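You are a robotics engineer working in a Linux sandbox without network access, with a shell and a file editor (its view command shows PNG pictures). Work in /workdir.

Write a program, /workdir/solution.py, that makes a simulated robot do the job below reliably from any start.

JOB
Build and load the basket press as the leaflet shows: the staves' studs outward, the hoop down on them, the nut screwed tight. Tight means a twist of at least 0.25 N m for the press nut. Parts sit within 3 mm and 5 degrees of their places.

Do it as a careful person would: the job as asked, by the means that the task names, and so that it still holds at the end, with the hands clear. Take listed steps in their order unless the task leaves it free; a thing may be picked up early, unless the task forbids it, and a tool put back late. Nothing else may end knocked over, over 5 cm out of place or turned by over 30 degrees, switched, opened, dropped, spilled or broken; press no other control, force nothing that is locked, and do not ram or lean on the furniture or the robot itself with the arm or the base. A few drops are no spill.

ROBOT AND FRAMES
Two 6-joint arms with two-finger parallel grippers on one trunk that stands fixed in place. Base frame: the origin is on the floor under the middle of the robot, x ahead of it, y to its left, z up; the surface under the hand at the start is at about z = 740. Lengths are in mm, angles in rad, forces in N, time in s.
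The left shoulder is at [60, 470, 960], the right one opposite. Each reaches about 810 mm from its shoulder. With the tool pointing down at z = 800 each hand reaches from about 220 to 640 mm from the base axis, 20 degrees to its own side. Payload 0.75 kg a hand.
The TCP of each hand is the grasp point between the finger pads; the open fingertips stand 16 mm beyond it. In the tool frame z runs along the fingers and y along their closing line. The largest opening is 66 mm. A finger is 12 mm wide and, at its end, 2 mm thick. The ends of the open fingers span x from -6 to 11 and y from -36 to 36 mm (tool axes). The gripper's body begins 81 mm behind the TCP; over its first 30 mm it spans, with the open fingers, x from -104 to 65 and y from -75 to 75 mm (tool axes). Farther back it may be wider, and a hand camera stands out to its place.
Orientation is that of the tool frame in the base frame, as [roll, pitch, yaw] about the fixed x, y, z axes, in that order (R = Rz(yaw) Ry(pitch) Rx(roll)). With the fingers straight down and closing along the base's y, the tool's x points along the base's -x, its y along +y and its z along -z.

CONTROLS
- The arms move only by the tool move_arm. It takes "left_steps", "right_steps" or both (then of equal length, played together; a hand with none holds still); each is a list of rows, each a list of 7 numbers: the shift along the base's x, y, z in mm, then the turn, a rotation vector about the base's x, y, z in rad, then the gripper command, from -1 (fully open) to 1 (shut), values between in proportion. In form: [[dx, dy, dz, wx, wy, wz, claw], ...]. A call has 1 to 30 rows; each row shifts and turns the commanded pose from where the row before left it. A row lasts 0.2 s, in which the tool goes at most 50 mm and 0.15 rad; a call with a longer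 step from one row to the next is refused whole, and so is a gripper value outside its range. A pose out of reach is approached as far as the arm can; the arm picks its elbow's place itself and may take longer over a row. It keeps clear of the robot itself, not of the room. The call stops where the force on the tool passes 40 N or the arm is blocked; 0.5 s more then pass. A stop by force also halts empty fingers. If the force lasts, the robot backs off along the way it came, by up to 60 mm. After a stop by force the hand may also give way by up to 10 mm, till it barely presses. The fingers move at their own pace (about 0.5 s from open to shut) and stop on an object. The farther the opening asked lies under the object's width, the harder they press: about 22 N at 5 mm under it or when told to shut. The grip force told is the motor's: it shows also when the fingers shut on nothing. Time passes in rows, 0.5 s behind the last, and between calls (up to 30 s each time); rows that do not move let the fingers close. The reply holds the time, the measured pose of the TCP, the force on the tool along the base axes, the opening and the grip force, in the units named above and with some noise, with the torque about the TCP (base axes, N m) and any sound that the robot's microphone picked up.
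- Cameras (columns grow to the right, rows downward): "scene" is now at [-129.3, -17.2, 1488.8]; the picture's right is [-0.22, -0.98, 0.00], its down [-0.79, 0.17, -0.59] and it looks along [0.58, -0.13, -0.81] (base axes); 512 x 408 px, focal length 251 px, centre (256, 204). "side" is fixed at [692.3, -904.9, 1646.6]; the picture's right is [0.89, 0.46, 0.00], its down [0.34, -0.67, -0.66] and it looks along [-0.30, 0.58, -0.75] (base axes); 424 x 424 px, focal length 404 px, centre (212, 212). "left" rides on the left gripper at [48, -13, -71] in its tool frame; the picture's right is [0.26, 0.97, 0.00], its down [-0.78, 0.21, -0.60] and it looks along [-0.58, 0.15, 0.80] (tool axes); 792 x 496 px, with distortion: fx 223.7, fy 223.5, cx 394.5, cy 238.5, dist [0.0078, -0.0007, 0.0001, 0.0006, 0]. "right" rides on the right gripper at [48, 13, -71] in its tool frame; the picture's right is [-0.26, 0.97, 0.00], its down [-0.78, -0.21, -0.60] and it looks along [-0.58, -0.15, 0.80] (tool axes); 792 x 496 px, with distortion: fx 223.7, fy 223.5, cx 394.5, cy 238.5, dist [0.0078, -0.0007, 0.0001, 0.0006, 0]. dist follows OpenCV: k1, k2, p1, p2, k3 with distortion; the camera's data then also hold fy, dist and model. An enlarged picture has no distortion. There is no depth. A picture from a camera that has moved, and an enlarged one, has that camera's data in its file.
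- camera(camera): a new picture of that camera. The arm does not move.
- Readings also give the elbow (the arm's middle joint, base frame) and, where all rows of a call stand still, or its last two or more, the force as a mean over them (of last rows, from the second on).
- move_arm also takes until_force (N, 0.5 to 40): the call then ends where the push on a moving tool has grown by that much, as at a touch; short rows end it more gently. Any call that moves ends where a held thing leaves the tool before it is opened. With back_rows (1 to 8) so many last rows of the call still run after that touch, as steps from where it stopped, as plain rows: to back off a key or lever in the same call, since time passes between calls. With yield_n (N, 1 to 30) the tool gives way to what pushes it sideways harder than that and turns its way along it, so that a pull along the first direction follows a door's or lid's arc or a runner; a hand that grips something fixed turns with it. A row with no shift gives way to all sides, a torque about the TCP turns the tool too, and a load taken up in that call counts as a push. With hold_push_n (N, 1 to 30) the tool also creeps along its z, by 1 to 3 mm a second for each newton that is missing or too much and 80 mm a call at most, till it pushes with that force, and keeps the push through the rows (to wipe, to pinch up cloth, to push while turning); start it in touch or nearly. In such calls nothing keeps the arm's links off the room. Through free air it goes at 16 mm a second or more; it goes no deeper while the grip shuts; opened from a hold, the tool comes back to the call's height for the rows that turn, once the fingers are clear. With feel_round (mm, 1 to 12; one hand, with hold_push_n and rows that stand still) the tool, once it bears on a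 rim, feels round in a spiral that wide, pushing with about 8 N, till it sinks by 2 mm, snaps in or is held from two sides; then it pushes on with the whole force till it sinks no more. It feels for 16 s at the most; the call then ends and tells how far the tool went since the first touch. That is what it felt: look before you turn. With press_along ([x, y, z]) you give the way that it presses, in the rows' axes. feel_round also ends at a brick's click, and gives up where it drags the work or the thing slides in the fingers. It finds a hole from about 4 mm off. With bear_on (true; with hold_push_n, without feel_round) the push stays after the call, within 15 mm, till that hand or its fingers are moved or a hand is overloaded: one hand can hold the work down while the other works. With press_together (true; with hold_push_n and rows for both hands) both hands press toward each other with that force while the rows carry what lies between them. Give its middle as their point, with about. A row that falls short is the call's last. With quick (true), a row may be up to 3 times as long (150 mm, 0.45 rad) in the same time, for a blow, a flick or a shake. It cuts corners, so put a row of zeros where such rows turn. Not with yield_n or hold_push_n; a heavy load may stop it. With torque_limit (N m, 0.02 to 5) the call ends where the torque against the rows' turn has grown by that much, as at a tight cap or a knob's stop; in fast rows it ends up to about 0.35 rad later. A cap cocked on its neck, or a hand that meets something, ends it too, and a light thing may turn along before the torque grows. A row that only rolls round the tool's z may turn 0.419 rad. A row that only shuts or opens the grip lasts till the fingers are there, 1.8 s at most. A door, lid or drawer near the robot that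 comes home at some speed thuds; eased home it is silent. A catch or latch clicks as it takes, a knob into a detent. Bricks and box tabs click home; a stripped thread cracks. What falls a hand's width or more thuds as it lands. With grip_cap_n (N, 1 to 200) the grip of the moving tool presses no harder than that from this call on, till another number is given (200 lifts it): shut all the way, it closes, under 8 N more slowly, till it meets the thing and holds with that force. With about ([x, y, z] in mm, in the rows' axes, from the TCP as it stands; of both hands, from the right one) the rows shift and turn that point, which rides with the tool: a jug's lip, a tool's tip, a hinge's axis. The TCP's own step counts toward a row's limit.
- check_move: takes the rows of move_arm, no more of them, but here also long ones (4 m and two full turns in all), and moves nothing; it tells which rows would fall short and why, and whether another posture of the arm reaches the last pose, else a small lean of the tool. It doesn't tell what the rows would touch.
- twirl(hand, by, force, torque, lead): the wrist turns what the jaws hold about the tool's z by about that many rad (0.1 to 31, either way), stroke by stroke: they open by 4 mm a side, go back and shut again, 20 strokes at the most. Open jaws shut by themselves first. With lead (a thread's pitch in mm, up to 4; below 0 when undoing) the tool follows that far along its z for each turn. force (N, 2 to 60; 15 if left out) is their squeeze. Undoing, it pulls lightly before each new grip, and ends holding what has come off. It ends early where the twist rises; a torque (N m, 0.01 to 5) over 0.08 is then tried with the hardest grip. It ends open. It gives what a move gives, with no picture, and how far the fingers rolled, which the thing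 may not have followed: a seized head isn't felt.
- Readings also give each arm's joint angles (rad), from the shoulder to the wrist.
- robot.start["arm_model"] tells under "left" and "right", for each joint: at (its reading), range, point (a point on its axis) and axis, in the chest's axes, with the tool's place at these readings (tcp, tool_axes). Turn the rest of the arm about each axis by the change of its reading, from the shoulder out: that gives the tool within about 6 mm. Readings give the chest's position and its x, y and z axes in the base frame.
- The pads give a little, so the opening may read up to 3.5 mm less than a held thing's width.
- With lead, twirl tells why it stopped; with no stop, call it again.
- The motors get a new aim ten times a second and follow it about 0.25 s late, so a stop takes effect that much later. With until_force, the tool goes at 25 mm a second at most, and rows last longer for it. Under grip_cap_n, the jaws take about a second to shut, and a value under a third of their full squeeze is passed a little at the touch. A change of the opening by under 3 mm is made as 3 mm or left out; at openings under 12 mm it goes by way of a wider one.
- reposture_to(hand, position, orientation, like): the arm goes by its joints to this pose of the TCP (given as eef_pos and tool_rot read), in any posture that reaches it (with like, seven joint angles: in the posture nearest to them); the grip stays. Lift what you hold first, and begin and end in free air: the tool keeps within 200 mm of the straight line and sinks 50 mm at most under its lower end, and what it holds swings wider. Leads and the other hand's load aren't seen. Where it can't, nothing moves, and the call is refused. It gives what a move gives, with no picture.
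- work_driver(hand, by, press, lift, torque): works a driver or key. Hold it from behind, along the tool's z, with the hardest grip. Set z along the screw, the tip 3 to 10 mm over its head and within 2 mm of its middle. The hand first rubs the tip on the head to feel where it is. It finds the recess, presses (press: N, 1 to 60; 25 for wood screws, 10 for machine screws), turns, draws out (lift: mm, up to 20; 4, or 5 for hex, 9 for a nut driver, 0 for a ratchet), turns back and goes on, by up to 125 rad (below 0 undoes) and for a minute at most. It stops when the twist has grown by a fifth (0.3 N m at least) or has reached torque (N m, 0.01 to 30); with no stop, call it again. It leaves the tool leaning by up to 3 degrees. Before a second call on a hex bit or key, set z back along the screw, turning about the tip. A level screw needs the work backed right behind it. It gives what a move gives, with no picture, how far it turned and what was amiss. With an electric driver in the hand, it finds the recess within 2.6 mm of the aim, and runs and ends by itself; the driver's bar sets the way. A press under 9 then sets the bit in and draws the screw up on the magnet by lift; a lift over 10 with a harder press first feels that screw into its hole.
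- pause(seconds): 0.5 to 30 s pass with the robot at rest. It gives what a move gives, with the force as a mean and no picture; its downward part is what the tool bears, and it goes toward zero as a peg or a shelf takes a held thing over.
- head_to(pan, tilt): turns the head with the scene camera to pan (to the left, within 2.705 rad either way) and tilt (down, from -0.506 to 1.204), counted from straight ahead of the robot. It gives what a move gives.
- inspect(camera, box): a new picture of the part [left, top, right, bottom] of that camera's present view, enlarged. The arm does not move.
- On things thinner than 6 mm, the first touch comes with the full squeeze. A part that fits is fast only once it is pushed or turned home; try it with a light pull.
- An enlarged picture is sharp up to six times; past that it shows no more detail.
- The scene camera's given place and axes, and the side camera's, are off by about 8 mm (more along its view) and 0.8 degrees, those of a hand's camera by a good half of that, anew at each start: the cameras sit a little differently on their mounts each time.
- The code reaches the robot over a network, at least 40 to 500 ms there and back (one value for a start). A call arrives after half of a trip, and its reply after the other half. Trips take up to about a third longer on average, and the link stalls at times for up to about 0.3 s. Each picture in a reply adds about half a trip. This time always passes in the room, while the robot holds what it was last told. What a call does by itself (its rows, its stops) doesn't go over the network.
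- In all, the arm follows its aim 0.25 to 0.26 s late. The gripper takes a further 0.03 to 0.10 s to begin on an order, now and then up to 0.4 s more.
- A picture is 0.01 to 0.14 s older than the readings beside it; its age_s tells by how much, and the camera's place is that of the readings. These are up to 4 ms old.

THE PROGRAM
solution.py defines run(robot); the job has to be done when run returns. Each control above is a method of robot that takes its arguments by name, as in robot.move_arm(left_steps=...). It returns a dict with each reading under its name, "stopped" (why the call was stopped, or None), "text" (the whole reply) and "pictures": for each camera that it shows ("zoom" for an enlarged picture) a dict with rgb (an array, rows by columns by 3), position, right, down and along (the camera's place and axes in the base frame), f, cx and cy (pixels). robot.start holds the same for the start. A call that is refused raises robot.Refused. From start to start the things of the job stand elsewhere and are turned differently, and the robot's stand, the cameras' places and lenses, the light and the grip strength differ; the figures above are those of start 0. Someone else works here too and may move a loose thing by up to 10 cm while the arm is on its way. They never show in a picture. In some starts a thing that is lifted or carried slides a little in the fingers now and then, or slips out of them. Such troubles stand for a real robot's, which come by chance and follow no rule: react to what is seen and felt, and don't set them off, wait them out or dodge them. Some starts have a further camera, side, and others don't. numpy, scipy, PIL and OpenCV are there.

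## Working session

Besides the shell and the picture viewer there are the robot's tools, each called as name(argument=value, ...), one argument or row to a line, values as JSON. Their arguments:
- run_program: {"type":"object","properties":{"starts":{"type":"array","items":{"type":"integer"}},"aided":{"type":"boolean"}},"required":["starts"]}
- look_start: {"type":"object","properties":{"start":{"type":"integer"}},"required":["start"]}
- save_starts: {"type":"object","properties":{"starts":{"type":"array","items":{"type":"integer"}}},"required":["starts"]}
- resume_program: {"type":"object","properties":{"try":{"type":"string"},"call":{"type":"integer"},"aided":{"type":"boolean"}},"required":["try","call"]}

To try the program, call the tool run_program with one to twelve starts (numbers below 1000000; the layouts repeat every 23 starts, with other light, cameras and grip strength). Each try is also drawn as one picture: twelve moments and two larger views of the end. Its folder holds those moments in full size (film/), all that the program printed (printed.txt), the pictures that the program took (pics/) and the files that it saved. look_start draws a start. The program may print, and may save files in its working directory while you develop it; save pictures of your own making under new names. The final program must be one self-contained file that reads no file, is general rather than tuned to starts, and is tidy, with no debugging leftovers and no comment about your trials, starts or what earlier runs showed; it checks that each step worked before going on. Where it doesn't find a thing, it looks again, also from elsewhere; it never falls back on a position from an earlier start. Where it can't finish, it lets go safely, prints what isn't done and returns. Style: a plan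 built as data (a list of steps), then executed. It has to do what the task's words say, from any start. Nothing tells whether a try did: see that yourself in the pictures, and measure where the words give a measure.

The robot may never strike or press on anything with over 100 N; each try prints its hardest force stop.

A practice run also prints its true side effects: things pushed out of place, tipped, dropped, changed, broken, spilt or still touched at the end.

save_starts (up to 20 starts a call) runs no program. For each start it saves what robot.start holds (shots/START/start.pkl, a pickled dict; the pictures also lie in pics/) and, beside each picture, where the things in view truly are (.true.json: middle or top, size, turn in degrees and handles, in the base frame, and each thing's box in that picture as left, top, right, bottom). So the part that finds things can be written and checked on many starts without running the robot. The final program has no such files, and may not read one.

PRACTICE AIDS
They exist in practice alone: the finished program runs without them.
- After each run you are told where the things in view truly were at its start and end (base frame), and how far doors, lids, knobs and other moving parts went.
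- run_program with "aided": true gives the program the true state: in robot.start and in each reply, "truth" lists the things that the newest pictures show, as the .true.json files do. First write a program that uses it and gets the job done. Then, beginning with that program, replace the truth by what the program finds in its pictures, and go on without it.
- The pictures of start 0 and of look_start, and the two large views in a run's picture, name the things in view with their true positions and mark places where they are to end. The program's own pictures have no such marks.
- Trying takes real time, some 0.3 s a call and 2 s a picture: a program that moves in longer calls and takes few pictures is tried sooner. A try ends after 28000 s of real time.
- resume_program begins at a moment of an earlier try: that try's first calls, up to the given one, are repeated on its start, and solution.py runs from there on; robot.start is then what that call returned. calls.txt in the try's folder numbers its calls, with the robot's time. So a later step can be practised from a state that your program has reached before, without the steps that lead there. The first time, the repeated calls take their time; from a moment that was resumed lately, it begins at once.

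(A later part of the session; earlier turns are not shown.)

```bash
cd /workdir && cat src/3_views.py src/4_find.py
```

```text
# ---------------------------------------------------------------- pictures, and models fitted to their edges

Fit = namedtuple("Fit", "motion share count covariance")


class View:
    """A picture with its pinhole camera; colours are kept as log brightness and two log tints."""

    def __init__(self, rgb, f, centre, camera, screens=()):
        self.rgb, self.f, self.centre, self.camera = rgb, f, np.array(centre, float), camera
        self.screens = list(screens)
        r, g, b = np.log(rgb.astype(np.float32) + 14).transpose(2, 0, 1)
        self.colour = np.dstack([(r + g + b) / 3, r - b, 2 * g - r - b])
        self.size = np.array(rgb.shape[1::-1])

    def reduced(self, times):
        rgb = cv2.resize(self.rgb, None, fx=1 / times, fy=1 / times, interpolation=cv2.INTER_AREA)
        return View(rgb, self.f / times, (self.centre + 0.5) / times - 0.5, self.camera, self.screens)

    def pixels(self, points):
        """The pixels of points that are given in the camera's frame."""
        return self.f * points[..., :2] / np.maximum(points[..., 2:], 1) + self.centre

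    def project(self, points):
        return self.pixels(carry(inv(self.camera), points))

    def shows(self, pixels, margin=3):
        return ((pixels > margin) & (pixels < self.size - 1 - margin)).all(-1)

    def rays(self, pixels):
        flat = (np.asarray(pixels) - self.centre) / self.f
        return np.concatenate([flat, np.ones_like(flat[..., :1])], -1) @ self.camera[:3, :3].T

    def ground(self, pixels, height):
        """Where the pixels' rays meet a level plane."""
        rays, eye = self.rays(pixels), self.camera[:3, 3]
        return eye + rays * (height - eye[2]) / np.minimum(rays[..., 2:], -1e-3)

    def clear(self, points, screens=()):
        """Which of the points (base frame) no screen hides; a screen is (bulk, pose, margin)."""
        seen = np.ones(len(points), bool)
        for bulk, where, grow in [*self.screens, *screens]:
            local = inv(where)
            seen[seen] = ~bulk.hides(carry(local, self.camera[:3, 3]), carry(local, points[seen]), grow)
        return seen


def sample(image, pixels):
    pixels = np.asarray(pixels, np.float32)
    return cv2.remap(image, pixels[..., 0], pixels[..., 1], cv2.INTER_LINEAR, borderMode=cv2.BORDER_REPLICATE)


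def sight(view, shape, where, screens=(), most=300):
    """Edge points of a shape that a view shows: base frame, pixels, and normals in the picture."""
    index = shape.edges(carry(inv(where), view.camera[:3, 3]))
    local = inv(view.camera) @ where
    points = carry(local, shape.points[index])
    index = index[view.shows(view.pixels(points)) & (points[:, 2] > 10)]
    index = index[view.clear(carry(where, shape.points[index]), screens)]
    points = carry(local, shape.points[index])
    pixels = view.pixels(points)
    along = view.pixels(points + 0.1 * shape.along[index] @ local[:3, :3].T) - pixels
    weight = np.minimum(1, length(along) * points[:, 2] / (0.06 * view.f))
    keep = np.random.default_rng(0).random(len(index)) < weight * most / max(weight.sum(), 1)
    return carry(where, shape.points[index[keep]]), pixels[keep], unit(along[keep])[:, ::-1] * (1, -1)


def crossings(view, pixels, normals, span):
    """The edges that cross each normal: their offsets (px) and strengths (0 to 1), strongest first."""
    steps = np.arange(-span - 4, span + 5)[None, :, None]
    along = normals[:, None, ::-1] * (1, -1)
    lines = pixels[:, None] + steps * normals[:, None]
    left, middle, right = (sum(sample(view.colour, lines + (side + k) * along) for k in (-1, 0, 1)) / 3
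                           for side in (-3, 0, 3))
    kernel = np.array([[-0.1, -0.45, -0.75, 0, 0.75, 0.45, 0.1]], np.float32) / 1.3
    across = length(cv2.filter2D((left + middle + right) / 3, -1, kernel))
    askew = length(cv2.blur(left - right, (3, 1)))
    a, b, c = across[:, 3:-5], across[:, 4:-4], across[:, 5:-3]
    clean = np.maximum(b - 0.6 * askew[:, 4:-4], 0)
    strength = np.where((b > a) & (b >= c), clean ** 2 / (clean ** 2 + 0.09 ** 2), 0)
    offset = np.arange(-span, span + 1) + np.clip(0.5 * (c - a) / np.maximum(2 * b - a - c, 1e-6), -0.5, 0.5)
    best = np.argsort(-strength, axis=1)[:, :2 + span // 3]
    return np.take_along_axis(offset, best, 1), np.take_along_axis(strength, best, 1)


def levers(view, frame, points, normals):
    """How far points (base frame) move along their picture normals for a small twist of the frame."""
    p = carry(inv(view.camera), points)
    pull = np.c_[normals, -(normals * p[:, :2]).sum(1) / p[:, 2]] * view.f / p[:, 2:]
    pull = pull @ view.camera[:3, :3].T @ frame[:3, :3]
    return np.c_[pull, np.cross(carry(inv(frame), points), pull)]


def consensus(lever, offset, strength, mean, starts, width):
    """The change of unknowns (each of spread 1 about its mean) that lays most points on edges."""
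    rng = np.random.default_rng(1)
    values, axes = np.linalg.eigh(lever.T @ lever / len(lever))
    size = np.minimum(1.0, 1.2 * width / np.sqrt(np.maximum(values, 1e-9)))
    z = (rng.normal(size=(starts, len(mean))) * size * rng.uniform(0.3, 1, (starts, 1))) @ axes.T
    z[0] = 0
    trust = min(1.0, 80 / len(lever))
    for sigma in np.geomspace(width, 1.0, 7):
        miss = offset - (z @ lever.T)[..., None]
        weight = strength * np.exp(-0.5 * (miss / sigma) ** 2)
        weight *= trust / sigma ** 2 / (0.25 + weight.sum(2, keepdims=True))
        normal = (lever.T * weight.sum(2)[:, None]) @ lever + np.eye(len(mean))
        z = np.linalg.solve(normal, ((weight * offset).sum(2) @ lever + mean)[..., None])[..., 0]
    miss = offset - (z @ lever.T)[..., None]
    hits = (strength * np.exp(-0.5 * (miss / 1.3) ** 2)).max(2)
    best = np.argmax(hits.sum(1) * trust - 0.25 * ((z - mean) ** 2).sum(1))
    return z[best], hits[best].mean(), np.linalg.inv(normal[best])


def outlines(view, bodies, screens=()):
    """What sight gives, for several bodies (shape, pose) that may hide each other."""
    parts = [sight(view, shape, where, [(s, w, 0.0) for j, (s, w) in enumerate(bodies) if j != k] + list(screens),
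                   400 if shape is SHAPES["press"] else 250) for k, (shape, where) in enumerate(bodies)]
    return [np.concatenate(column) for column in zip(*parts)]


def align(views, bodies, frame, spread, screens=(), spans=(10, 4), starts=60, start=np.eye(4)):
    """Move bodies as one, about a frame and within a spread, till their edges lie on those of the views."""
    spread = np.array(spread, float)
    total = untwist(inv(frame) @ start @ frame)
    for span in spans:
        motion = frame @ twist(total) @ inv(frame)
        found = []
        for view in views:
            points, pixels, normals = outlines(view, [(s, motion @ w) for s, w in bodies], screens)
            if len(points) >= 12:
                found.append((levers(view, motion @ frame, points, normals), *crossings(view, pixels, normals, span)))
        if not found:
            return Fit(motion, 0.0, 0, np.diag(spread ** 2))
        lever, offset, strength = (np.concatenate(column) for column in zip(*found))
        step, share, covariance = consensus(lever * spread, offset, strength, -total / spread, starts, span / 3)
        total = untwist(twist(total) @ twist(step * spread))
        starts = max(6, starts // 4)
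    return Fit(frame @ twist(total) @ inv(frame), share, len(lever), covariance * np.outer(spread, spread))


def edge_maps(view, blur):
    """For eight directions, how clearly an edge crosses each pixel."""
    smooth = cv2.GaussianBlur(view.colour, (0, 0), 0.8)
    gx, gy = (cv2.Sobel(smooth, -1, *d, scale=0.25) for d in ((1, 0), (0, 1)))
    xx, xy, yy = (cv2.GaussianBlur((a * b).sum(2), (0, 0), 0.8) for a, b in ((gx, gx), (gx, gy), (gy, gy)))
    power = np.hypot(xx - yy, 2 * xy) + 1e-9
    level = power / (power + 0.08 ** 2)
    maps = []
    for a in np.arange(8) * PI / 4:
        agree = ((xx - yy) * np.float32(np.cos(a)) + 2 * xy * np.float32(np.sin(a))) / power
        crest = level * np.maximum(agree, 0) ** 2
        maps.append(cv2.GaussianBlur(crest - 0.7 * cv2.blur(crest, (15, 15)), (0, 0), blur))
    return np.array(maps)


def direction(normals):
    return np.round(np.arctan2(normals[..., 1], normals[..., 0]) * 8 / PI).astype(int) % 8


def hunt(view, bodies, frame, spread, screens=(), tries=4):
    """Like align, for bodies that may lie far from where they are expected in the picture."""
    ray = carry(inv(view.camera), frame[:3, 3])
    small = view.reduced(max(1, round(view.f / ray[2] / 1.3)))
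    _, pixels, normals = outlines(small, bodies, screens)
    if len(pixels) < 12:
        return Fit(np.eye(4), 0.0, 0, np.diag(np.square(spread)))
    reach = int(min(120, 3 * max(spread[:3]) * small.f / ray[2] + 4))
    maps = np.pad(edge_maps(small, 1.2), ((0, 0), (reach, reach), (reach, reach)))
    score = sum(maps[k, v:v + 2 * reach + 1, u:u + 2 * reach + 1]
                for (u, v), k in zip(pixels.round().astype(int), direction(normals)))
    peaks = np.argwhere(score >= cv2.dilate(score, np.ones((7, 7))))
    fits = []
    for v, u in peaks[np.argsort(-score[tuple(peaks.T)])[:tries]] - reach:
        moved = unit(ray + np.array([u, v, 0]) * ray[2] / small.f) * length(ray)
        fits.append(align([small], bodies, frame, spread, screens, (8, 4), 60,
                          shift(*view.camera[:3, :3] @ (moved - ray))))
    best = max(fits, key=lambda fit: fit.share * min(1, fit.count / len(pixels)))
    return align([view], bodies, frame, spread, screens, (8, 4), 30, best.motion)


# ---------------------------------------------------------------- finding things on the bench

CELL = 2.5                                         # the grid on which things are sought
LYING = (3, 3, 2.5, 0.005, 0.005, 0.12)            # how far from a place on the grid a thing may lie
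Find = namedtuple("Find", "score kind where")


class Thing:
    def __init__(self, kind, where):
        self.kind, self.shape, self.where = kind, SHAPES[kind], where
        self.seat, self.moves = None, 0

    def body(self):
        return self.shape, self.where

    def corners(self):
        return carry(self.where, self.shape.corners)

    def frame(self):
        return pose(at=carry(self.where, self.shape.middle))


class Evidence:
    """For each place over the bench, how well the views agree that an edge runs there."""

    def __init__(self, views, bodies, middle):
        self.sharp, self.views = views, [view.reduced(2) for view in views]
        self.maps = [np.int8(np.round(120 * edge_maps(view, 1.0))) for view in self.views]
        self.screens, self.layers = [(shape.bulk, where, 2) for shape, where in bodies], {}
        self.grid = np.dstack(np.mgrid[150:825:CELL, -615:615:CELL]).astype(np.float32) + np.float32((0, middle))
        self.coarse = self.grid[3::6, 3::6].reshape(-1, 2)
        wood = prism(np.mgrid[200:620:12, -620:320:12].reshape(2, -1).T, BENCH)
        self.wood = [np.median(np.vstack([self.tints(view, wood), (0.4, 0)]), 0) for view in self.views]

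    def tints(self, view, points):
        """The tints at those of the points that a view shows."""
        pixels = view.project(points)
        return sample(view.colour, pixels[None])[0, view.shows(pixels) & view.clear(points, self.screens), 1:]

    def fine(self, values):
        return values.reshape(len(self.grid) // 6, -1).repeat(6, 0).repeat(6, 1)

    def add_layers(self, height, bearings):
        """Work out the agreement over the grid for edges at a height, with each of some bearings."""
        points, coarse = np.dstack([self.grid, np.full_like(self.grid[..., 0], height)]), prism(self.coarse, height)
        totals, count = np.zeros((len(bearings), *self.grid.shape[:2]), np.int16), 0.7
        for view, maps in zip(self.views, self.maps):
            pixels = view.project(points).round().astype(np.int32)
            seen = view.shows(pixels, 1) & self.fine(view.clear(coarse, self.screens))
            pixels, count = seen * (pixels[..., 1] * view.size[0] + pixels[..., 0]), count + seen
            for total, along in zip(totals, bearings):
                way = view.project(coarse + along) - view.project(coarse)
                total += seen * maps.ravel()[pixels + maps[0].size * self.fine(direction(way[:, ::-1] * (1, -1)))]
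        for total, along in zip(totals, bearings):
            self.layers[height, along] = np.pad(np.int8(np.round(total / count)), 100)

    def peaks(self, shape, rest, count):
        """The likeliest poses of a shape that lies on the bench in a given way."""
        eyes = carry(inv(rest), 500 * lathe((0.7, 1), sides=8))
        seen = np.bincount(np.concatenate([shape.edges(eye) for eye in eyes]), minlength=len(shape.points))
        index = np.searchsorted(np.cumsum(seen), np.linspace(1, seen.sum(), 90))
        reach = length(carry(rest, shape.corners)[:, :2]).max()
        poses = turn("z", np.linspace(0, 2 * PI, 4 * round(max(9, reach / 5)), endpoint=False)) @ rest
        stamps = [list(map(stamp, carry(placed, shape.points[index]), shape.along[index] @ placed[:3, :3].T))
                  for placed in poses]
        wanted = {layer for row in stamps for layer, _ in row} - set(self.layers)
        for height in {height for height, _ in wanted}:
            self.add_layers(height, [along for level, along in wanted if level == height])
        rows, columns = self.grid.shape[:2]
        scores = np.zeros((len(poses), rows, columns), np.int16)
        for score, row in zip(scores, stamps):
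            for layer, (i, j) in row:
                score += self.layers[layer][i:i + rows, j:j + columns]
        best = scores.max(0)
        cells = np.argwhere((best >= cv2.dilate(best, np.ones((9, 9)))) & (best > 0))
        return [shift(*self.grid[i, j], BENCH) @ poses[np.argmax(scores[:, i, j])]
                for i, j in cells[np.argsort(-best[tuple(cells.T)])[:count]]]

    def weigh(self, kind, where):
        """Fit a thing from about its pose, and score it by its edges and its tint."""
        shape, tint = SHAPES[kind], np.array(TINTS[kind])
        fit = align(self.sharp, [(shape, where)], pose(at=carry(where, shape.middle)), LYING, self.screens, (6, 3), 20)
        where, scale = fit.motion @ where, tint * (1, 6)
        seen = np.vstack([self.tints(view, carry(where, shape.inside)) - wood for view, wood in zip(self.views, self.wood)])
        tinted = (seen @ scale > 0.4 * tint @ scale).sum() / (len(seen) + 1)
        return Find(fit.share * fit.count / (fit.count + 25) * min(1, 0.25 + tinted), kind, where)

    def seek(self, kind, rests, count):
        """Scored poses of a kind of thing, the best first."""
        finds = [self.weigh(kind, where) for rest in rests for where in self.peaks(SHAPES[kind], rest, count)]
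        return sorted(finds, key=lambda find: -find.score)

    def leaflet(self):
        """The pose at which the leaflet's lower outline has most paper inside it and least outside."""
        view, sheet = self.views[0], turn("y", LEAFLET_LEAN)
        shade = np.median(view.colour[..., 0])
        paper = np.clip((self.wood[0][0] - view.colour[..., 1]) / 0.2, 0, 1) * (view.colour[..., 0] > shade - 0.2)
        paper = cv2.GaussianBlur(paper.astype(np.float32), (0, 0), 2.5)
        inner, outer = (carry(sheet, [(0, y, gap) for y in range(-200, 201, 25)]
                              + [(0, side * (212.5 - gap), z) for side in (-1, 1) for z in range(12, 110, 12)])
                        for gap in (10, -10))
        places, best = pose(at=prism(self.grid[::2, ::2].reshape(-1, 2), BENCH)), Find(0, "leaflet", SAME)
        for yaw in np.arange(-0.6, 0.6, 0.03):
            poses = places @ turn("z", yaw)
            score = sum(sign * sample(paper, view.project(carry(poses, points)).reshape(len(self.grid) // 2, -1, 2))
                        for sign, points in ((1, inner), (-1, outer))).reshape(len(poses), -1).mean(1)
            if score.max() > best.score:
                best = Find(score.max(), "leaflet", poses[np.argmax(score)])
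        return best


def stamp(point, along):
    """The layer (height, bearing) that is nearest to a point of an edge, and the point's cell in that layer."""
    level = abs(along[2]) < 0.3
    height = 4 * round(point[2] / 4) if level else 20 * round(point[2] / 20)
    heading = np.round(np.arctan2(along[1], along[0]) * 8 / PI) % 8 * PI / 8
    bearing = (np.cos(heading), np.sin(heading), 0) if level else np.round(2.4 * along * np.sign(along[2])) + 0.0
    cell = 100 + np.round((point + along * (height - point[2]) * along[2])[:2] / CELL).astype(int)
    return (BENCH + height, tuple(bearing)), cell


def overlap(a, b):
    """Whether two bodies (shape, pose) reach well into each other."""
    return any(first.distance(carry(inv(here) @ there, points)).min() < -depth
               for (first, here), (second, there) in ((a, b), (b, a))
               for points, depth in ((second.inside, 2), (second.points, 3.5)))


def facing(views, thing, screens, doubt=0):
    """A thing's pose, turned if the views show its stud, lugs, wings or rib elsewhere by more than some doubt."""
    if thing.kind not in TELLTALES:
        return thing.where
    feature, remainder, turns = TELLTALES[thing.kind]
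    poses = [where for where in thing.where @ turns if where[2, 2] * thing.where[2, 2] > -0.5]
    evidence = doubt * np.eye(len(poses))[0]
    for (k, where), view in product(enumerate(poses), views):
        _, pixels, normals = sight(view, feature, where, [(remainder, where, -0.15), *screens])
        if len(pixels):
            offset, strength = crossings(view, pixels, normals, 3)
            evidence[k] += ((strength * np.exp(-0.5 * (offset / 1.3) ** 2)).max(1) - 0.3).sum()
    return poses[np.argmax(evidence)]


def registered(view, bodies):
    """A view with its camera moved by the little that lays known bodies on their edges."""
    fit = align([view], [body for body in bodies if body[0] is not SHAPES["leaflet"]], view.camera,
                (2, 2, 2, 0.003, 0.003, 0.003), spans=(8, 4), starts=24)
    moved = copy(view)
    moved.camera = inv(fit.motion) @ view.camera if fit.share > 0.4 else view.camera
    return moved


def inventory(views, known, wanted, middle, hints=()):
    """Things of the wanted kinds beside the known bodies: on the bench about a y, or at hints (kind, pose)."""
    found, missing = [], list(wanted)
    for least, rests in ((0.55, 0), (0.55, 1), (0.5, 9), (0.38, 9))[not hints:]:
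        bodies = known + [(SHAPES[find.kind], find.where) for find in found]
        views = [registered(view, bodies) for view in views]
        evidence = Evidence(views, bodies, middle)
        finds = [find for kind in set(missing)
                 for find in evidence.seek(kind, KINDS[kind].rests[:rests], missing.count(kind) + 4)]
        finds += [evidence.weigh(kind, where) for kind, where in hints if kind in missing]
        del evidence
        for find in sorted(finds, key=lambda find: -find.score):
            body = (SHAPES[find.kind], find.where)
            if find.score > least and find.kind in missing and not any(overlap(body, other) for other in bodies):
                found.append(find)
                bodies.append(body)
                missing.remove(find.kind)
        if not missing:
            break
    things = [Thing(find.kind, find.where) for find in found]
    views = [registered(view, bodies) for view in views]
    for thing in things:
        screens = [(*other.body(), 1.5) for other in things if other is not thing]
        screens += [(shape.bulk, where, 2) for shape, where in known]
        for _ in range(2):
            thing.where = align(views, [thing.body()], thing.frame(), LYING, screens, (4, 3), 20).motion @ thing.where
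            thing.where = facing(views, thing, screens)
    return things, missing
```

```bash
cd /workdir && cat src/5_arms.py src/6_rig.py
```

```text
# ---------------------------------------------------------------- the robot's cameras and arms

WIDEST = 66.0
JOINT_LOW = np.array([-2.0, -1.6, 0.42, -2.2, 0.2, -3.0])
JOINT_HIGH = np.array([2.0, 1.205, 2.9, 2.2, 2.12, 3.0])
DECK = Bulk([cuboid(-240, 177, -608, 608, 770, 835)])
FINGER = Bulk([[(x, y, z) for x0, x1, y0, y1, z in ((-0.5, 10, 0, 2.2, 16), (-17, 21, 5.8, 26.5, -38))
                for x in (x0, x1) for y in (y0, y1)], cuboid(-23, 25, 6, 26.5, -82, -38)])
PALM = Bulk([cuboid(-36, 32, -75, 75, -112, -81), cuboid(-112, -55, -23, 23, -140, -92),
             cuboid(-60, 30, -28, 28, -228, -112)])
FOREARM = Bulk([cuboid(-32, 32, -48, 48, 140, 325), cuboid(-25, 25, -32, 32, -25, 140)])
UPPER_ARM = Bulk([cuboid(-22, 22, -40, 40, 0, 240), cuboid(-25, 85, -52, 52, 240, 330)])
SKIN = np.array([(x, y, z) for z in (16, 10, 3, -5, -13, -21, -29, -38, -48, -58, -70)
                 for x in np.linspace(np.interp(-z, (-16, 58), (-0.5, -23)), np.interp(-z, (-16, 50), (10, 24)), 5)
                 for y in (np.interp(-z, (-16, 58), (0, 7)), np.interp(-z, (-16, 38), (2.2, 26.5)))])
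HAND_BALLS = np.array([(x, y, -97, 17) for x in (-20, 16) for y in range(-60, 61, 15)]
                      + [(-82, 0, -116, 31), (-48, 0, -122, 18), (40, 0, -95, 14)]
                      + [(0, 0, z, 33) for z in (-130, -155, -180, -205)])
ARM_BALLS = np.array([(0, 0, z, 50 if z > 140 else 35) for z in range(20, 301, 28)])


def fingers(tool, opening, margin):
    return [(FINGER, tool @ np.diag([1.0, side, 1, 1]) @ shift(y=opening / 2), margin) for side in (1, -1)]


def camera_pose(picture):
    u, _, vt = np.linalg.svd(np.array([picture[key] for key in ("right", "down", "along")]).T)
    return pose(u @ vt, picture["position"])


def burden(q):
    """How heavily the arm's weight bears on each joint, about 1 at the most."""
    upper, fore, hand = np.moveaxis(np.sin(np.cumsum(q[..., [1, 2, 4]], -1) + (0.2, 0, 0)), -1, 0)
    return np.stack(np.broadcast_arrays(0, upper + 0.6 * fore, fore, 0, hand, 0), -1)


class Lag:
    """How far an arm's readings come to rest from their aim: a linear model that is learnt from its moves.

    Its unknowns are the aim's own error (shift and turn), a part that holds only nearby, and each
    joint's sag, friction, and friction under load.
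    """

    usual = np.array([(0, 0, 0, 0, 0, 0), (0, 0, 0, 0, 0, 0), (0, 19, 6, 0, 5, 0),
                      (2.2, 2.8, 4, 3.3, 3.5, 3.3), (0, 10, 3, 0, 0, 0)]).ravel() / 1000
    spread = np.array([(3000, 3000, 4000, 8, 8, 8), (1.5, 2, 2, 1.5, 2, 1), (0, 4, 3, 0, 4, 0),
                       (1, 2, 2, 1.5, 2, 1), (0, 3, 1, 0, 1, 0)]).ravel() / 1000
    scatter = np.array([1.5, 2.5, 3, 2.5, 3, 2.5]) / 1000

    def __init__(self, arm):
        self.arm, self.values, self.covariance = arm, self.usual.copy(), np.diag(self.spread ** 2)

    def terms(self, q, way):
        tool, steps = self.arm.chain(q)[2], np.eye(6) * 1e-4
        nudged = self.arm.unfold(np.vstack([twist(steps[:3]) @ tool, tool @ twist(steps[3:])]))
        slopes = (nudged - self.arm.unfold(tool)).T * 1e4
        return np.hstack([slopes, np.eye(6), *map(np.diag, (burden(q), -way * np.ones(6), -way * np.abs(burden(q))))])

    def at(self, q, way):
        """The lags at these readings, for joints that come rising (way 1) or falling (-1)."""
        return self.terms(q, way) @ self.values

    def forget(self, part, share):
        """Give up a share of what is known of six of the unknowns."""
        kept = np.where(np.arange(30) // 6 == part, np.sqrt(1 - share), 1)
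        self.values = self.usual + kept * (self.values - self.usual)
        self.covariance = np.outer(kept, kept) * self.covariance + np.diag((1 - kept ** 2) * self.spread ** 2)

    def learn(self, moved, most):
        """Note the lags after a move through free air, unless the tool ended over some mm from where it should."""
        arm, way = self.arm, np.sign(moved) * (np.abs(moved) > 0.004)
        self.forget(0, 0.002)
        self.forget(1, min(1, 0.03 + 2 * length(moved[:5])))
        terms = self.terms(arm.q, way)
        miss = arm.q - arm.aim - terms @ self.values
        if length((arm.tool(arm.q - miss * np.abs(way)) - arm.tool())[:3, 3]) < most:
            noise = np.diag(self.scatter ** 2 + (way == 0) * (self.at(arm.q, 1) - self.at(arm.q, 0)) ** 2)
            gain = np.linalg.solve(terms @ self.covariance @ terms.T + noise, terms @ self.covariance).T
            self.values, self.covariance = self.values + gain @ miss, self.covariance - gain @ terms @ self.covariance
            tool, error = arm.chain(arm.aim)[2], self.values[:6]
            arm.aim = arm.unfold(shift(*error[:3]) @ tool @ twist([0, 0, 0, *error[3:]]))
            self.values[:6] = 0


class Camera:
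    """A camera whose told place is off by errors that are estimated from pictures."""

    spread = np.array([8, 8, 12, 0.014, 0.014, 0.014])

    def __init__(self, name, start):
        self.name, picture = name, start["pictures"][name]
        self.told = camera_pose(picture)
        self.size = np.array(picture["rgb"].shape[1::-1])
        self.f, self.centre = picture["f"], np.array([picture["cx"], picture["cy"]])
        self.error = np.zeros(len(self.spread))

    def place(self, told, error):
        return told @ twist(error)

    def box(self, points, margin):
        """The part of the picture that shows the points with a margin in mm."""
        local = carry(inv(self.place(self.told, self.error)), points)
        depth = np.maximum(local[:, 2:], 20)
        low, high = (self.f * (local[:, :2] + side * margin) / depth + self.centre for side in (-1, 1))
        return np.clip(low.min(0), 0, self.size), np.clip(high.max(0), 0, self.size)


class Arm(Camera):
    """An arm with its hand camera. Its errors: base twist, joint offsets, sag, and the camera's mount."""

    spread = np.array([5, 5, 4, 0.003, 0.003, 0.003] + [0.03] * 6 + [0.006] * 3 + [3, 3, 3, 0.007, 0.007, 0.007])

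    def __init__(self, name, start):
        super().__init__(name, start)
        self.side = 1 if name == "left" else -1
        self.shoulder = shift(60, 470 * self.side, 960)
        self.mount = np.eye(4)
        self.read(start)
        self.mount = inv(self.told) @ camera_pose(start["pictures"][name])
        self.read(start)
        self.lag = Lag(self)
        self.aim, self.opening = self.q - self.lag.at(self.q, 0), WIDEST
        self.load, self.tried = None, []
        self.home = shift(260, 400 if name == "left" else -520, 1120) @ DOWN

    def read(self, reply):
        tool = pose(Rotation.from_euler("xyz", reply[self.name + "_tool_rot"]).as_matrix(),
                    reply[self.name + "_eef_pos"])
        self.q, self.told = self.unfold(tool), tool @ self.mount
        self.width, self.force = reply[self.name + "_gripper_width"], np.array(reply[self.name + "_ft_force"])
        self.torque = reply[self.name + "_ft_torque"][2]

    def chain(self, q):
        """The frames of upper arm, forearm and tool for joint angles, without errors."""
        q = np.moveaxis(q, -1, 0)
        upper = self.shoulder @ turn("z", q[0]) @ turn("y", q[1])
        fore = upper @ shift(59.55, 0, 300) @ turn("y", q[2]) @ turn("z", q[3])
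        return upper, fore, fore @ shift(z=300) @ turn("y", q[4]) @ turn("z", q[5]) @ shift(z=199.8)

    def unfold(self, tool):
        """The joint angles for tool poses, without errors; the elbow is straight if they are too far."""
        wrist = tool[..., :3, 3] - 199.8 * tool[..., :3, 2] - self.shoulder[:3, 3]
        upper, crank = np.hypot(59.55, 300), np.arctan2(59.55, 300)
        bend = np.arccos(np.clip((length(wrist) ** 2 - upper ** 2 - 300 ** 2) / (600 * upper), -1, 1))
        q1 = np.arctan2(wrist[..., 1], wrist[..., 0])
        q2 = (np.arctan2(length(wrist[..., :2]), wrist[..., 2]) - crank
              - np.arctan2(300 * np.sin(bend), upper + 300 * np.cos(bend)))
        rest = inv(turn("z", q1) @ turn("y", q2 + bend + crank)) @ tool
        return np.stack([q1, q2, bend + crank, np.arctan2(rest[..., 1, 2], rest[..., 0, 2]),
                         np.arccos(np.clip(rest[..., 2, 2], -1, 1)),
                         np.arctan2(rest[..., 2, 1], -rest[..., 2, 0])], -1)

    @staticmethod
    def offsets(q, error):
        """How far the joints truly stand from their readings."""
        return error[6:12] + burden(q) * (0, error[12], error[13], 0, error[14], 0)

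    def links(self, q, error=None):
        error = self.error if error is None else error
        base = self.shoulder @ twist(error[:6]) @ inv(self.shoulder)
        return [base @ frame for frame in self.chain(q + self.offsets(q, error))]

    def tool(self, q=None):
        """Where the tool truly is at these readings, or now."""
        return self.links(self.q if q is None else q)[2]

    def solve(self, tool):
        """The readings at which the tool truly has these poses."""
        q = self.unfold(self.shoulder @ inv(self.shoulder @ twist(self.error[:6])) @ tool)
        return q - self.offsets(q - self.error[6:12], self.error)

    def lens(self):
        """The hand camera's true pose in the tool frame."""
        return twist(self.error[15:]) @ self.mount

    def place(self, told, error):
        return self.links(self.unfold(told @ inv(self.mount)), error)[2] @ twist(error[15:]) @ self.mount

    def screens(self, margin):
        """The parts of this arm, as things that hide what lies behind them."""
        upper, fore, tool = self.links(self.q)
        return fingers(tool, self.width, margin) + [(PALM, tool, margin), (FOREARM, fore, margin + 5),
                                                    (UPPER_ARM, upper, margin + 5)]

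    def balls(self, q, opening):
        """Balls that stand for the hand and forearm: their middles for each row of readings, and radii."""
        _, fore, tool = self.links(q)
        skin = SKIN + (0, opening / 2, 0)
        hand = np.vstack([HAND_BALLS, (*carry(self.lens(), (0, 0, -8)), 15)])
        middles = [carry(tool, skin), carry(tool, skin * (1, -1, 1)), carry(tool, hand[:, :3]),
                   carry(fore, ARM_BALLS[:, :3])]
        return np.concatenate(middles, 1), np.r_[np.zeros(2 * len(SKIN)), hand[:, 3], ARM_BALLS[:, 3]]

    def aim_for(self, q):
        """The aim that should bring the readings to q; a joint that is about there keeps the lag it has."""
        way = q - self.q
        kept = np.clip(self.q - self.aim, self.lag.at(self.q, 1), self.lag.at(self.q, -1))
        return q - kept - np.clip(np.abs(way) / 0.003, 0, 1) * (self.lag.at(q, np.sign(way)) - kept)


def within_reach(q):
    """How far (rad) the joints are from their limits; negative if they are past them."""
    return np.minimum(q - JOINT_LOW, JOINT_HIGH - q).min(-1)


Sighting = namedtuple("Sighting", "camera told mark seen weights")


class Calibration:
    """Estimates the cameras' and arms' errors, and where the fixed things are, from sightings of those."""

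    def __init__(self, cameras):
        self.cameras, self.marks, self.sightings = cameras, {}, []

    def add(self, camera, told, view, mark, fit):
        seen = inv(view.camera) @ fit.motion @ self.marks[mark]
        lever = np.array([untwist(inv(seen) @ twist(step) @ seen) for step in np.diag([0.4] * 3 + [0.0015] * 3)])
        covariance = 2 * fit.covariance + lever.T @ lever + np.diag([0.1] * 3 + [0.002] * 3) ** 2
        self.sightings.append(Sighting(camera, told, mark, seen, np.linalg.inv(np.linalg.cholesky(covariance))))

    def adjust(self):
        spread = np.concatenate([camera.spread for camera in self.cameras] + [(200, 200, 1)] * len(self.marks))
        cuts = np.cumsum([len(camera.spread) for camera in self.cameras])
        groups = [[np.array(column) for column in zip(*[(s.told, list(self.marks).index(s.mark), inv(s.seen), s.weights)
                                                        for s in self.sightings if s.camera is camera])]
                  for camera in self.cameras]

        def unpack(x):
            *errors, moves = np.split(x * spread, cuts)
            dx, dy, spin = moves.reshape(-1, 3).T
            return errors, np.array(list(self.marks.values())) @ shift(dx, dy) @ turn("z", spin)

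        def misses(x):
            errors, marks = unpack(x)
            found = [x]
            for camera, error, group in zip(self.cameras, errors, groups):
                if group:
                    told, mark, unseen, weights = group
                    found.append((weights @ untwist(unseen @ inv(camera.place(told, error)) @ marks[mark])[..., None]))
            return np.concatenate(found, axis=None)

        first = np.concatenate([camera.error for camera in self.cameras] + [np.zeros(3 * len(self.marks))]) / spread
        best = least_squares(misses, first, loss="soft_l1", f_scale=1.5, ftol=1e-4, max_nfev=25)
        errors, marks = unpack(best.x)
        for camera, error in zip(self.cameras, errors):
            camera.error = error
        self.marks = dict(zip(self.marks, marks))
        self.residual = best.fun[len(spread):].reshape(-1, 6)


class Trouble(Exception):
    """A step did not go as planned."""


class Rig:
    """The robot: its moves, in calibrated terms, and its pictures."""

    def __init__(self, robot):
        self.robot = robot
        self.scene = Camera("scene", robot.start)
        self.right, self.left = self.arms = [Arm(name, robot.start) for name in ("right", "left")]
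        self.calibration = Calibration([self.scene, *self.arms])

    def play(self, arm, aims, opening=None, **options):
        """Send a list of joint aims as rows; tells why the arm was stopped, if it was."""
        arm.opening = arm.opening if opening is None else min(opening, WIDEST)
        first = untwist(inv(arm.chain(arm.aim)[2]) @ arm.chain(aims[0])[2])
        aims = [*np.linspace(arm.aim, aims[0], 2 + int(max(length(first[:3]) / 30, length(first[3:]) / 0.13))), *aims[1:]]
        tools = arm.chain(np.array(aims))[2]
        rows = np.c_[np.diff(tools[:, :3, 3], axis=0), untwist(tools[1:] @ inv(tools[:-1]))[:, 3:],
                     np.full(len(aims) - 1, 1 - 2 * arm.opening / WIDEST)]
        for first in range(0, len(rows), 30):
            reply = self.robot.move_arm(**{arm.name + "_steps": rows[first:first + 30].tolist()}, **options)
            arm.read(reply)
            if reply["stopped"]:
                arm.aim = arm.q
                arm.lag.forget(0, 0.5)
                return reply["stopped"]
        arm.aim = aims[-1]
        return None

    def sweep(self, arm, stops, opening=None):
        """Go by the joints through a list of readings, easing into each."""
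        aims, before = [arm.aim], arm.q
        for q in stops:
            goal = q - arm.lag.at(q, np.sign(q - before))
            tools = arm.chain(np.linspace(aims[-1], goal, 9))[2]
            steps = untwist(inv(tools[:-1]) @ tools[1:])
            count = int(12 * max(length(steps[:, :3]).max() / 42, length(steps[:, 3:]).max() / 0.135)) + 2
            ease = np.arange(1, count + 1)[:, None] / count
            aims += list(aims[-1] + (goal - aims[-1]) * ease ** 2 * (3 - 2 * ease))
            way, before = q - before, q
        stopped = self.play(arm, aims[1:] + aims[-1:], opening)
        if stopped:
            raise Trouble(f"the {arm.name} arm was stopped on its way: {stopped}")
        arm.lag.learn(way, 60)

    def glide(self, arm, tool, step=8.0, free=True, opening=None, **options):
        """Move the tool in a straight line; free tells that it is to touch nothing."""
        start, before = arm.tool(), arm.q
        whole = untwist(inv(start) @ tool)
        count = int(max(length(whole[:3]) / step, length(whole[3:]) / (0.012 * step))) + 1
        path = arm.solve(start @ twist(whole * np.arange(1, count + 1)[:, None] / count))
        aims = path + arm.aim_for(path[-1]) - path[-1]
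        stopped = self.play(arm, [*aims, aims[-1]], opening, **options)
        if free and not stopped:
            arm.lag.learn(path[-1] - before, 6)
        return stopped

    def settle(self, arm, tool, point, sideways, upright=2.0, step=8.0):
        """Bring a point of the tool to within some mm of where it is in that pose; tells if it got there."""
        for left in range(5, -1, -1):
            miss = carry(arm.tool(), point) - carry(tool, point)
            if length(miss[:2]) < sideways and abs(miss[2]) < upright:
                return True
            if left:
                self.glide(arm, tool, step)
        return False

    def lower(self, arm, tool):
        """Go down to a pose in short stages, till the hand is there or is held up."""
        for height in [*np.arange(arm.tool()[2, 3] - tool[2, 3] - 6, 0, -6), -2]:
            stage = shift(z=height) @ tool
            if self.glide(arm, stage, step=3, free=False) or arm.tool()[2, 3] > stage[2, 3] + 4.5:
                return

    def relax(self, arm):
        """Stop pressing on what the hand touches."""
        self.play(arm, [arm.q - arm.lag.at(arm.q, 0)])

    def grip(self, arm, opening):
        self.play(arm, [arm.aim], opening)

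    def shoot(self, camera, low, high):
        """An enlarged picture of a box in a camera's view."""
        zoom = np.clip((camera.size / np.maximum(high - low, 1)).min(), 1, 6)
        half = camera.size / zoom / 2
        middle = np.clip((low + high) / 2, half, camera.size - half)
        box = np.r_[middle - half, middle + half].round().astype(int).tolist()
        picture = self.robot.inspect(camera=camera.name, box=box)["pictures"]["zoom"]
        camera.told = camera_pose(picture)
        screens = [(DECK, SAME, 3)]
        for arm in self.arms:
            screens += arm.screens(1.5)[:2] if arm is camera else arm.screens(6)
        return View(picture["rgb"], picture["f"], (picture["cx"] - 0.5, picture["cy"] - 0.5),
                    camera.place(camera.told, camera.error), screens)

    def look(self, camera, points, margin=12):
        return self.shoot(camera, *camera.box(points, margin))

    def mosaic(self, camera, low, zoom, columns, rows):
        """A view that is joined from enlarged tiles."""
        tile = camera.size / zoom
        tiles = [[self.shoot(camera, low + tile * (i, j), low + tile * (i + 1, j + 1)) for i in range(columns)]
                 for j in range(rows)]
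        first = tiles[0][0]
        return View(np.vstack([np.hstack([view.rgb for view in row]) for row in tiles]),
                    first.f, first.centre, first.camera, first.screens)

    def panorama(self):
        """The whole bench as the head camera sees it."""
        low, high = self.scene.box(cuboid(170, 800, -850, 520, BENCH, BENCH + 110), 0)
        tile = self.scene.size / 4
        counts = np.ceil((high - low) / tile).astype(int)
        low = np.clip((low + high - counts * tile) / 2, 0, self.scene.size - counts * tile).round()
        return self.mosaic(self.scene, low, 4, *counts)
```

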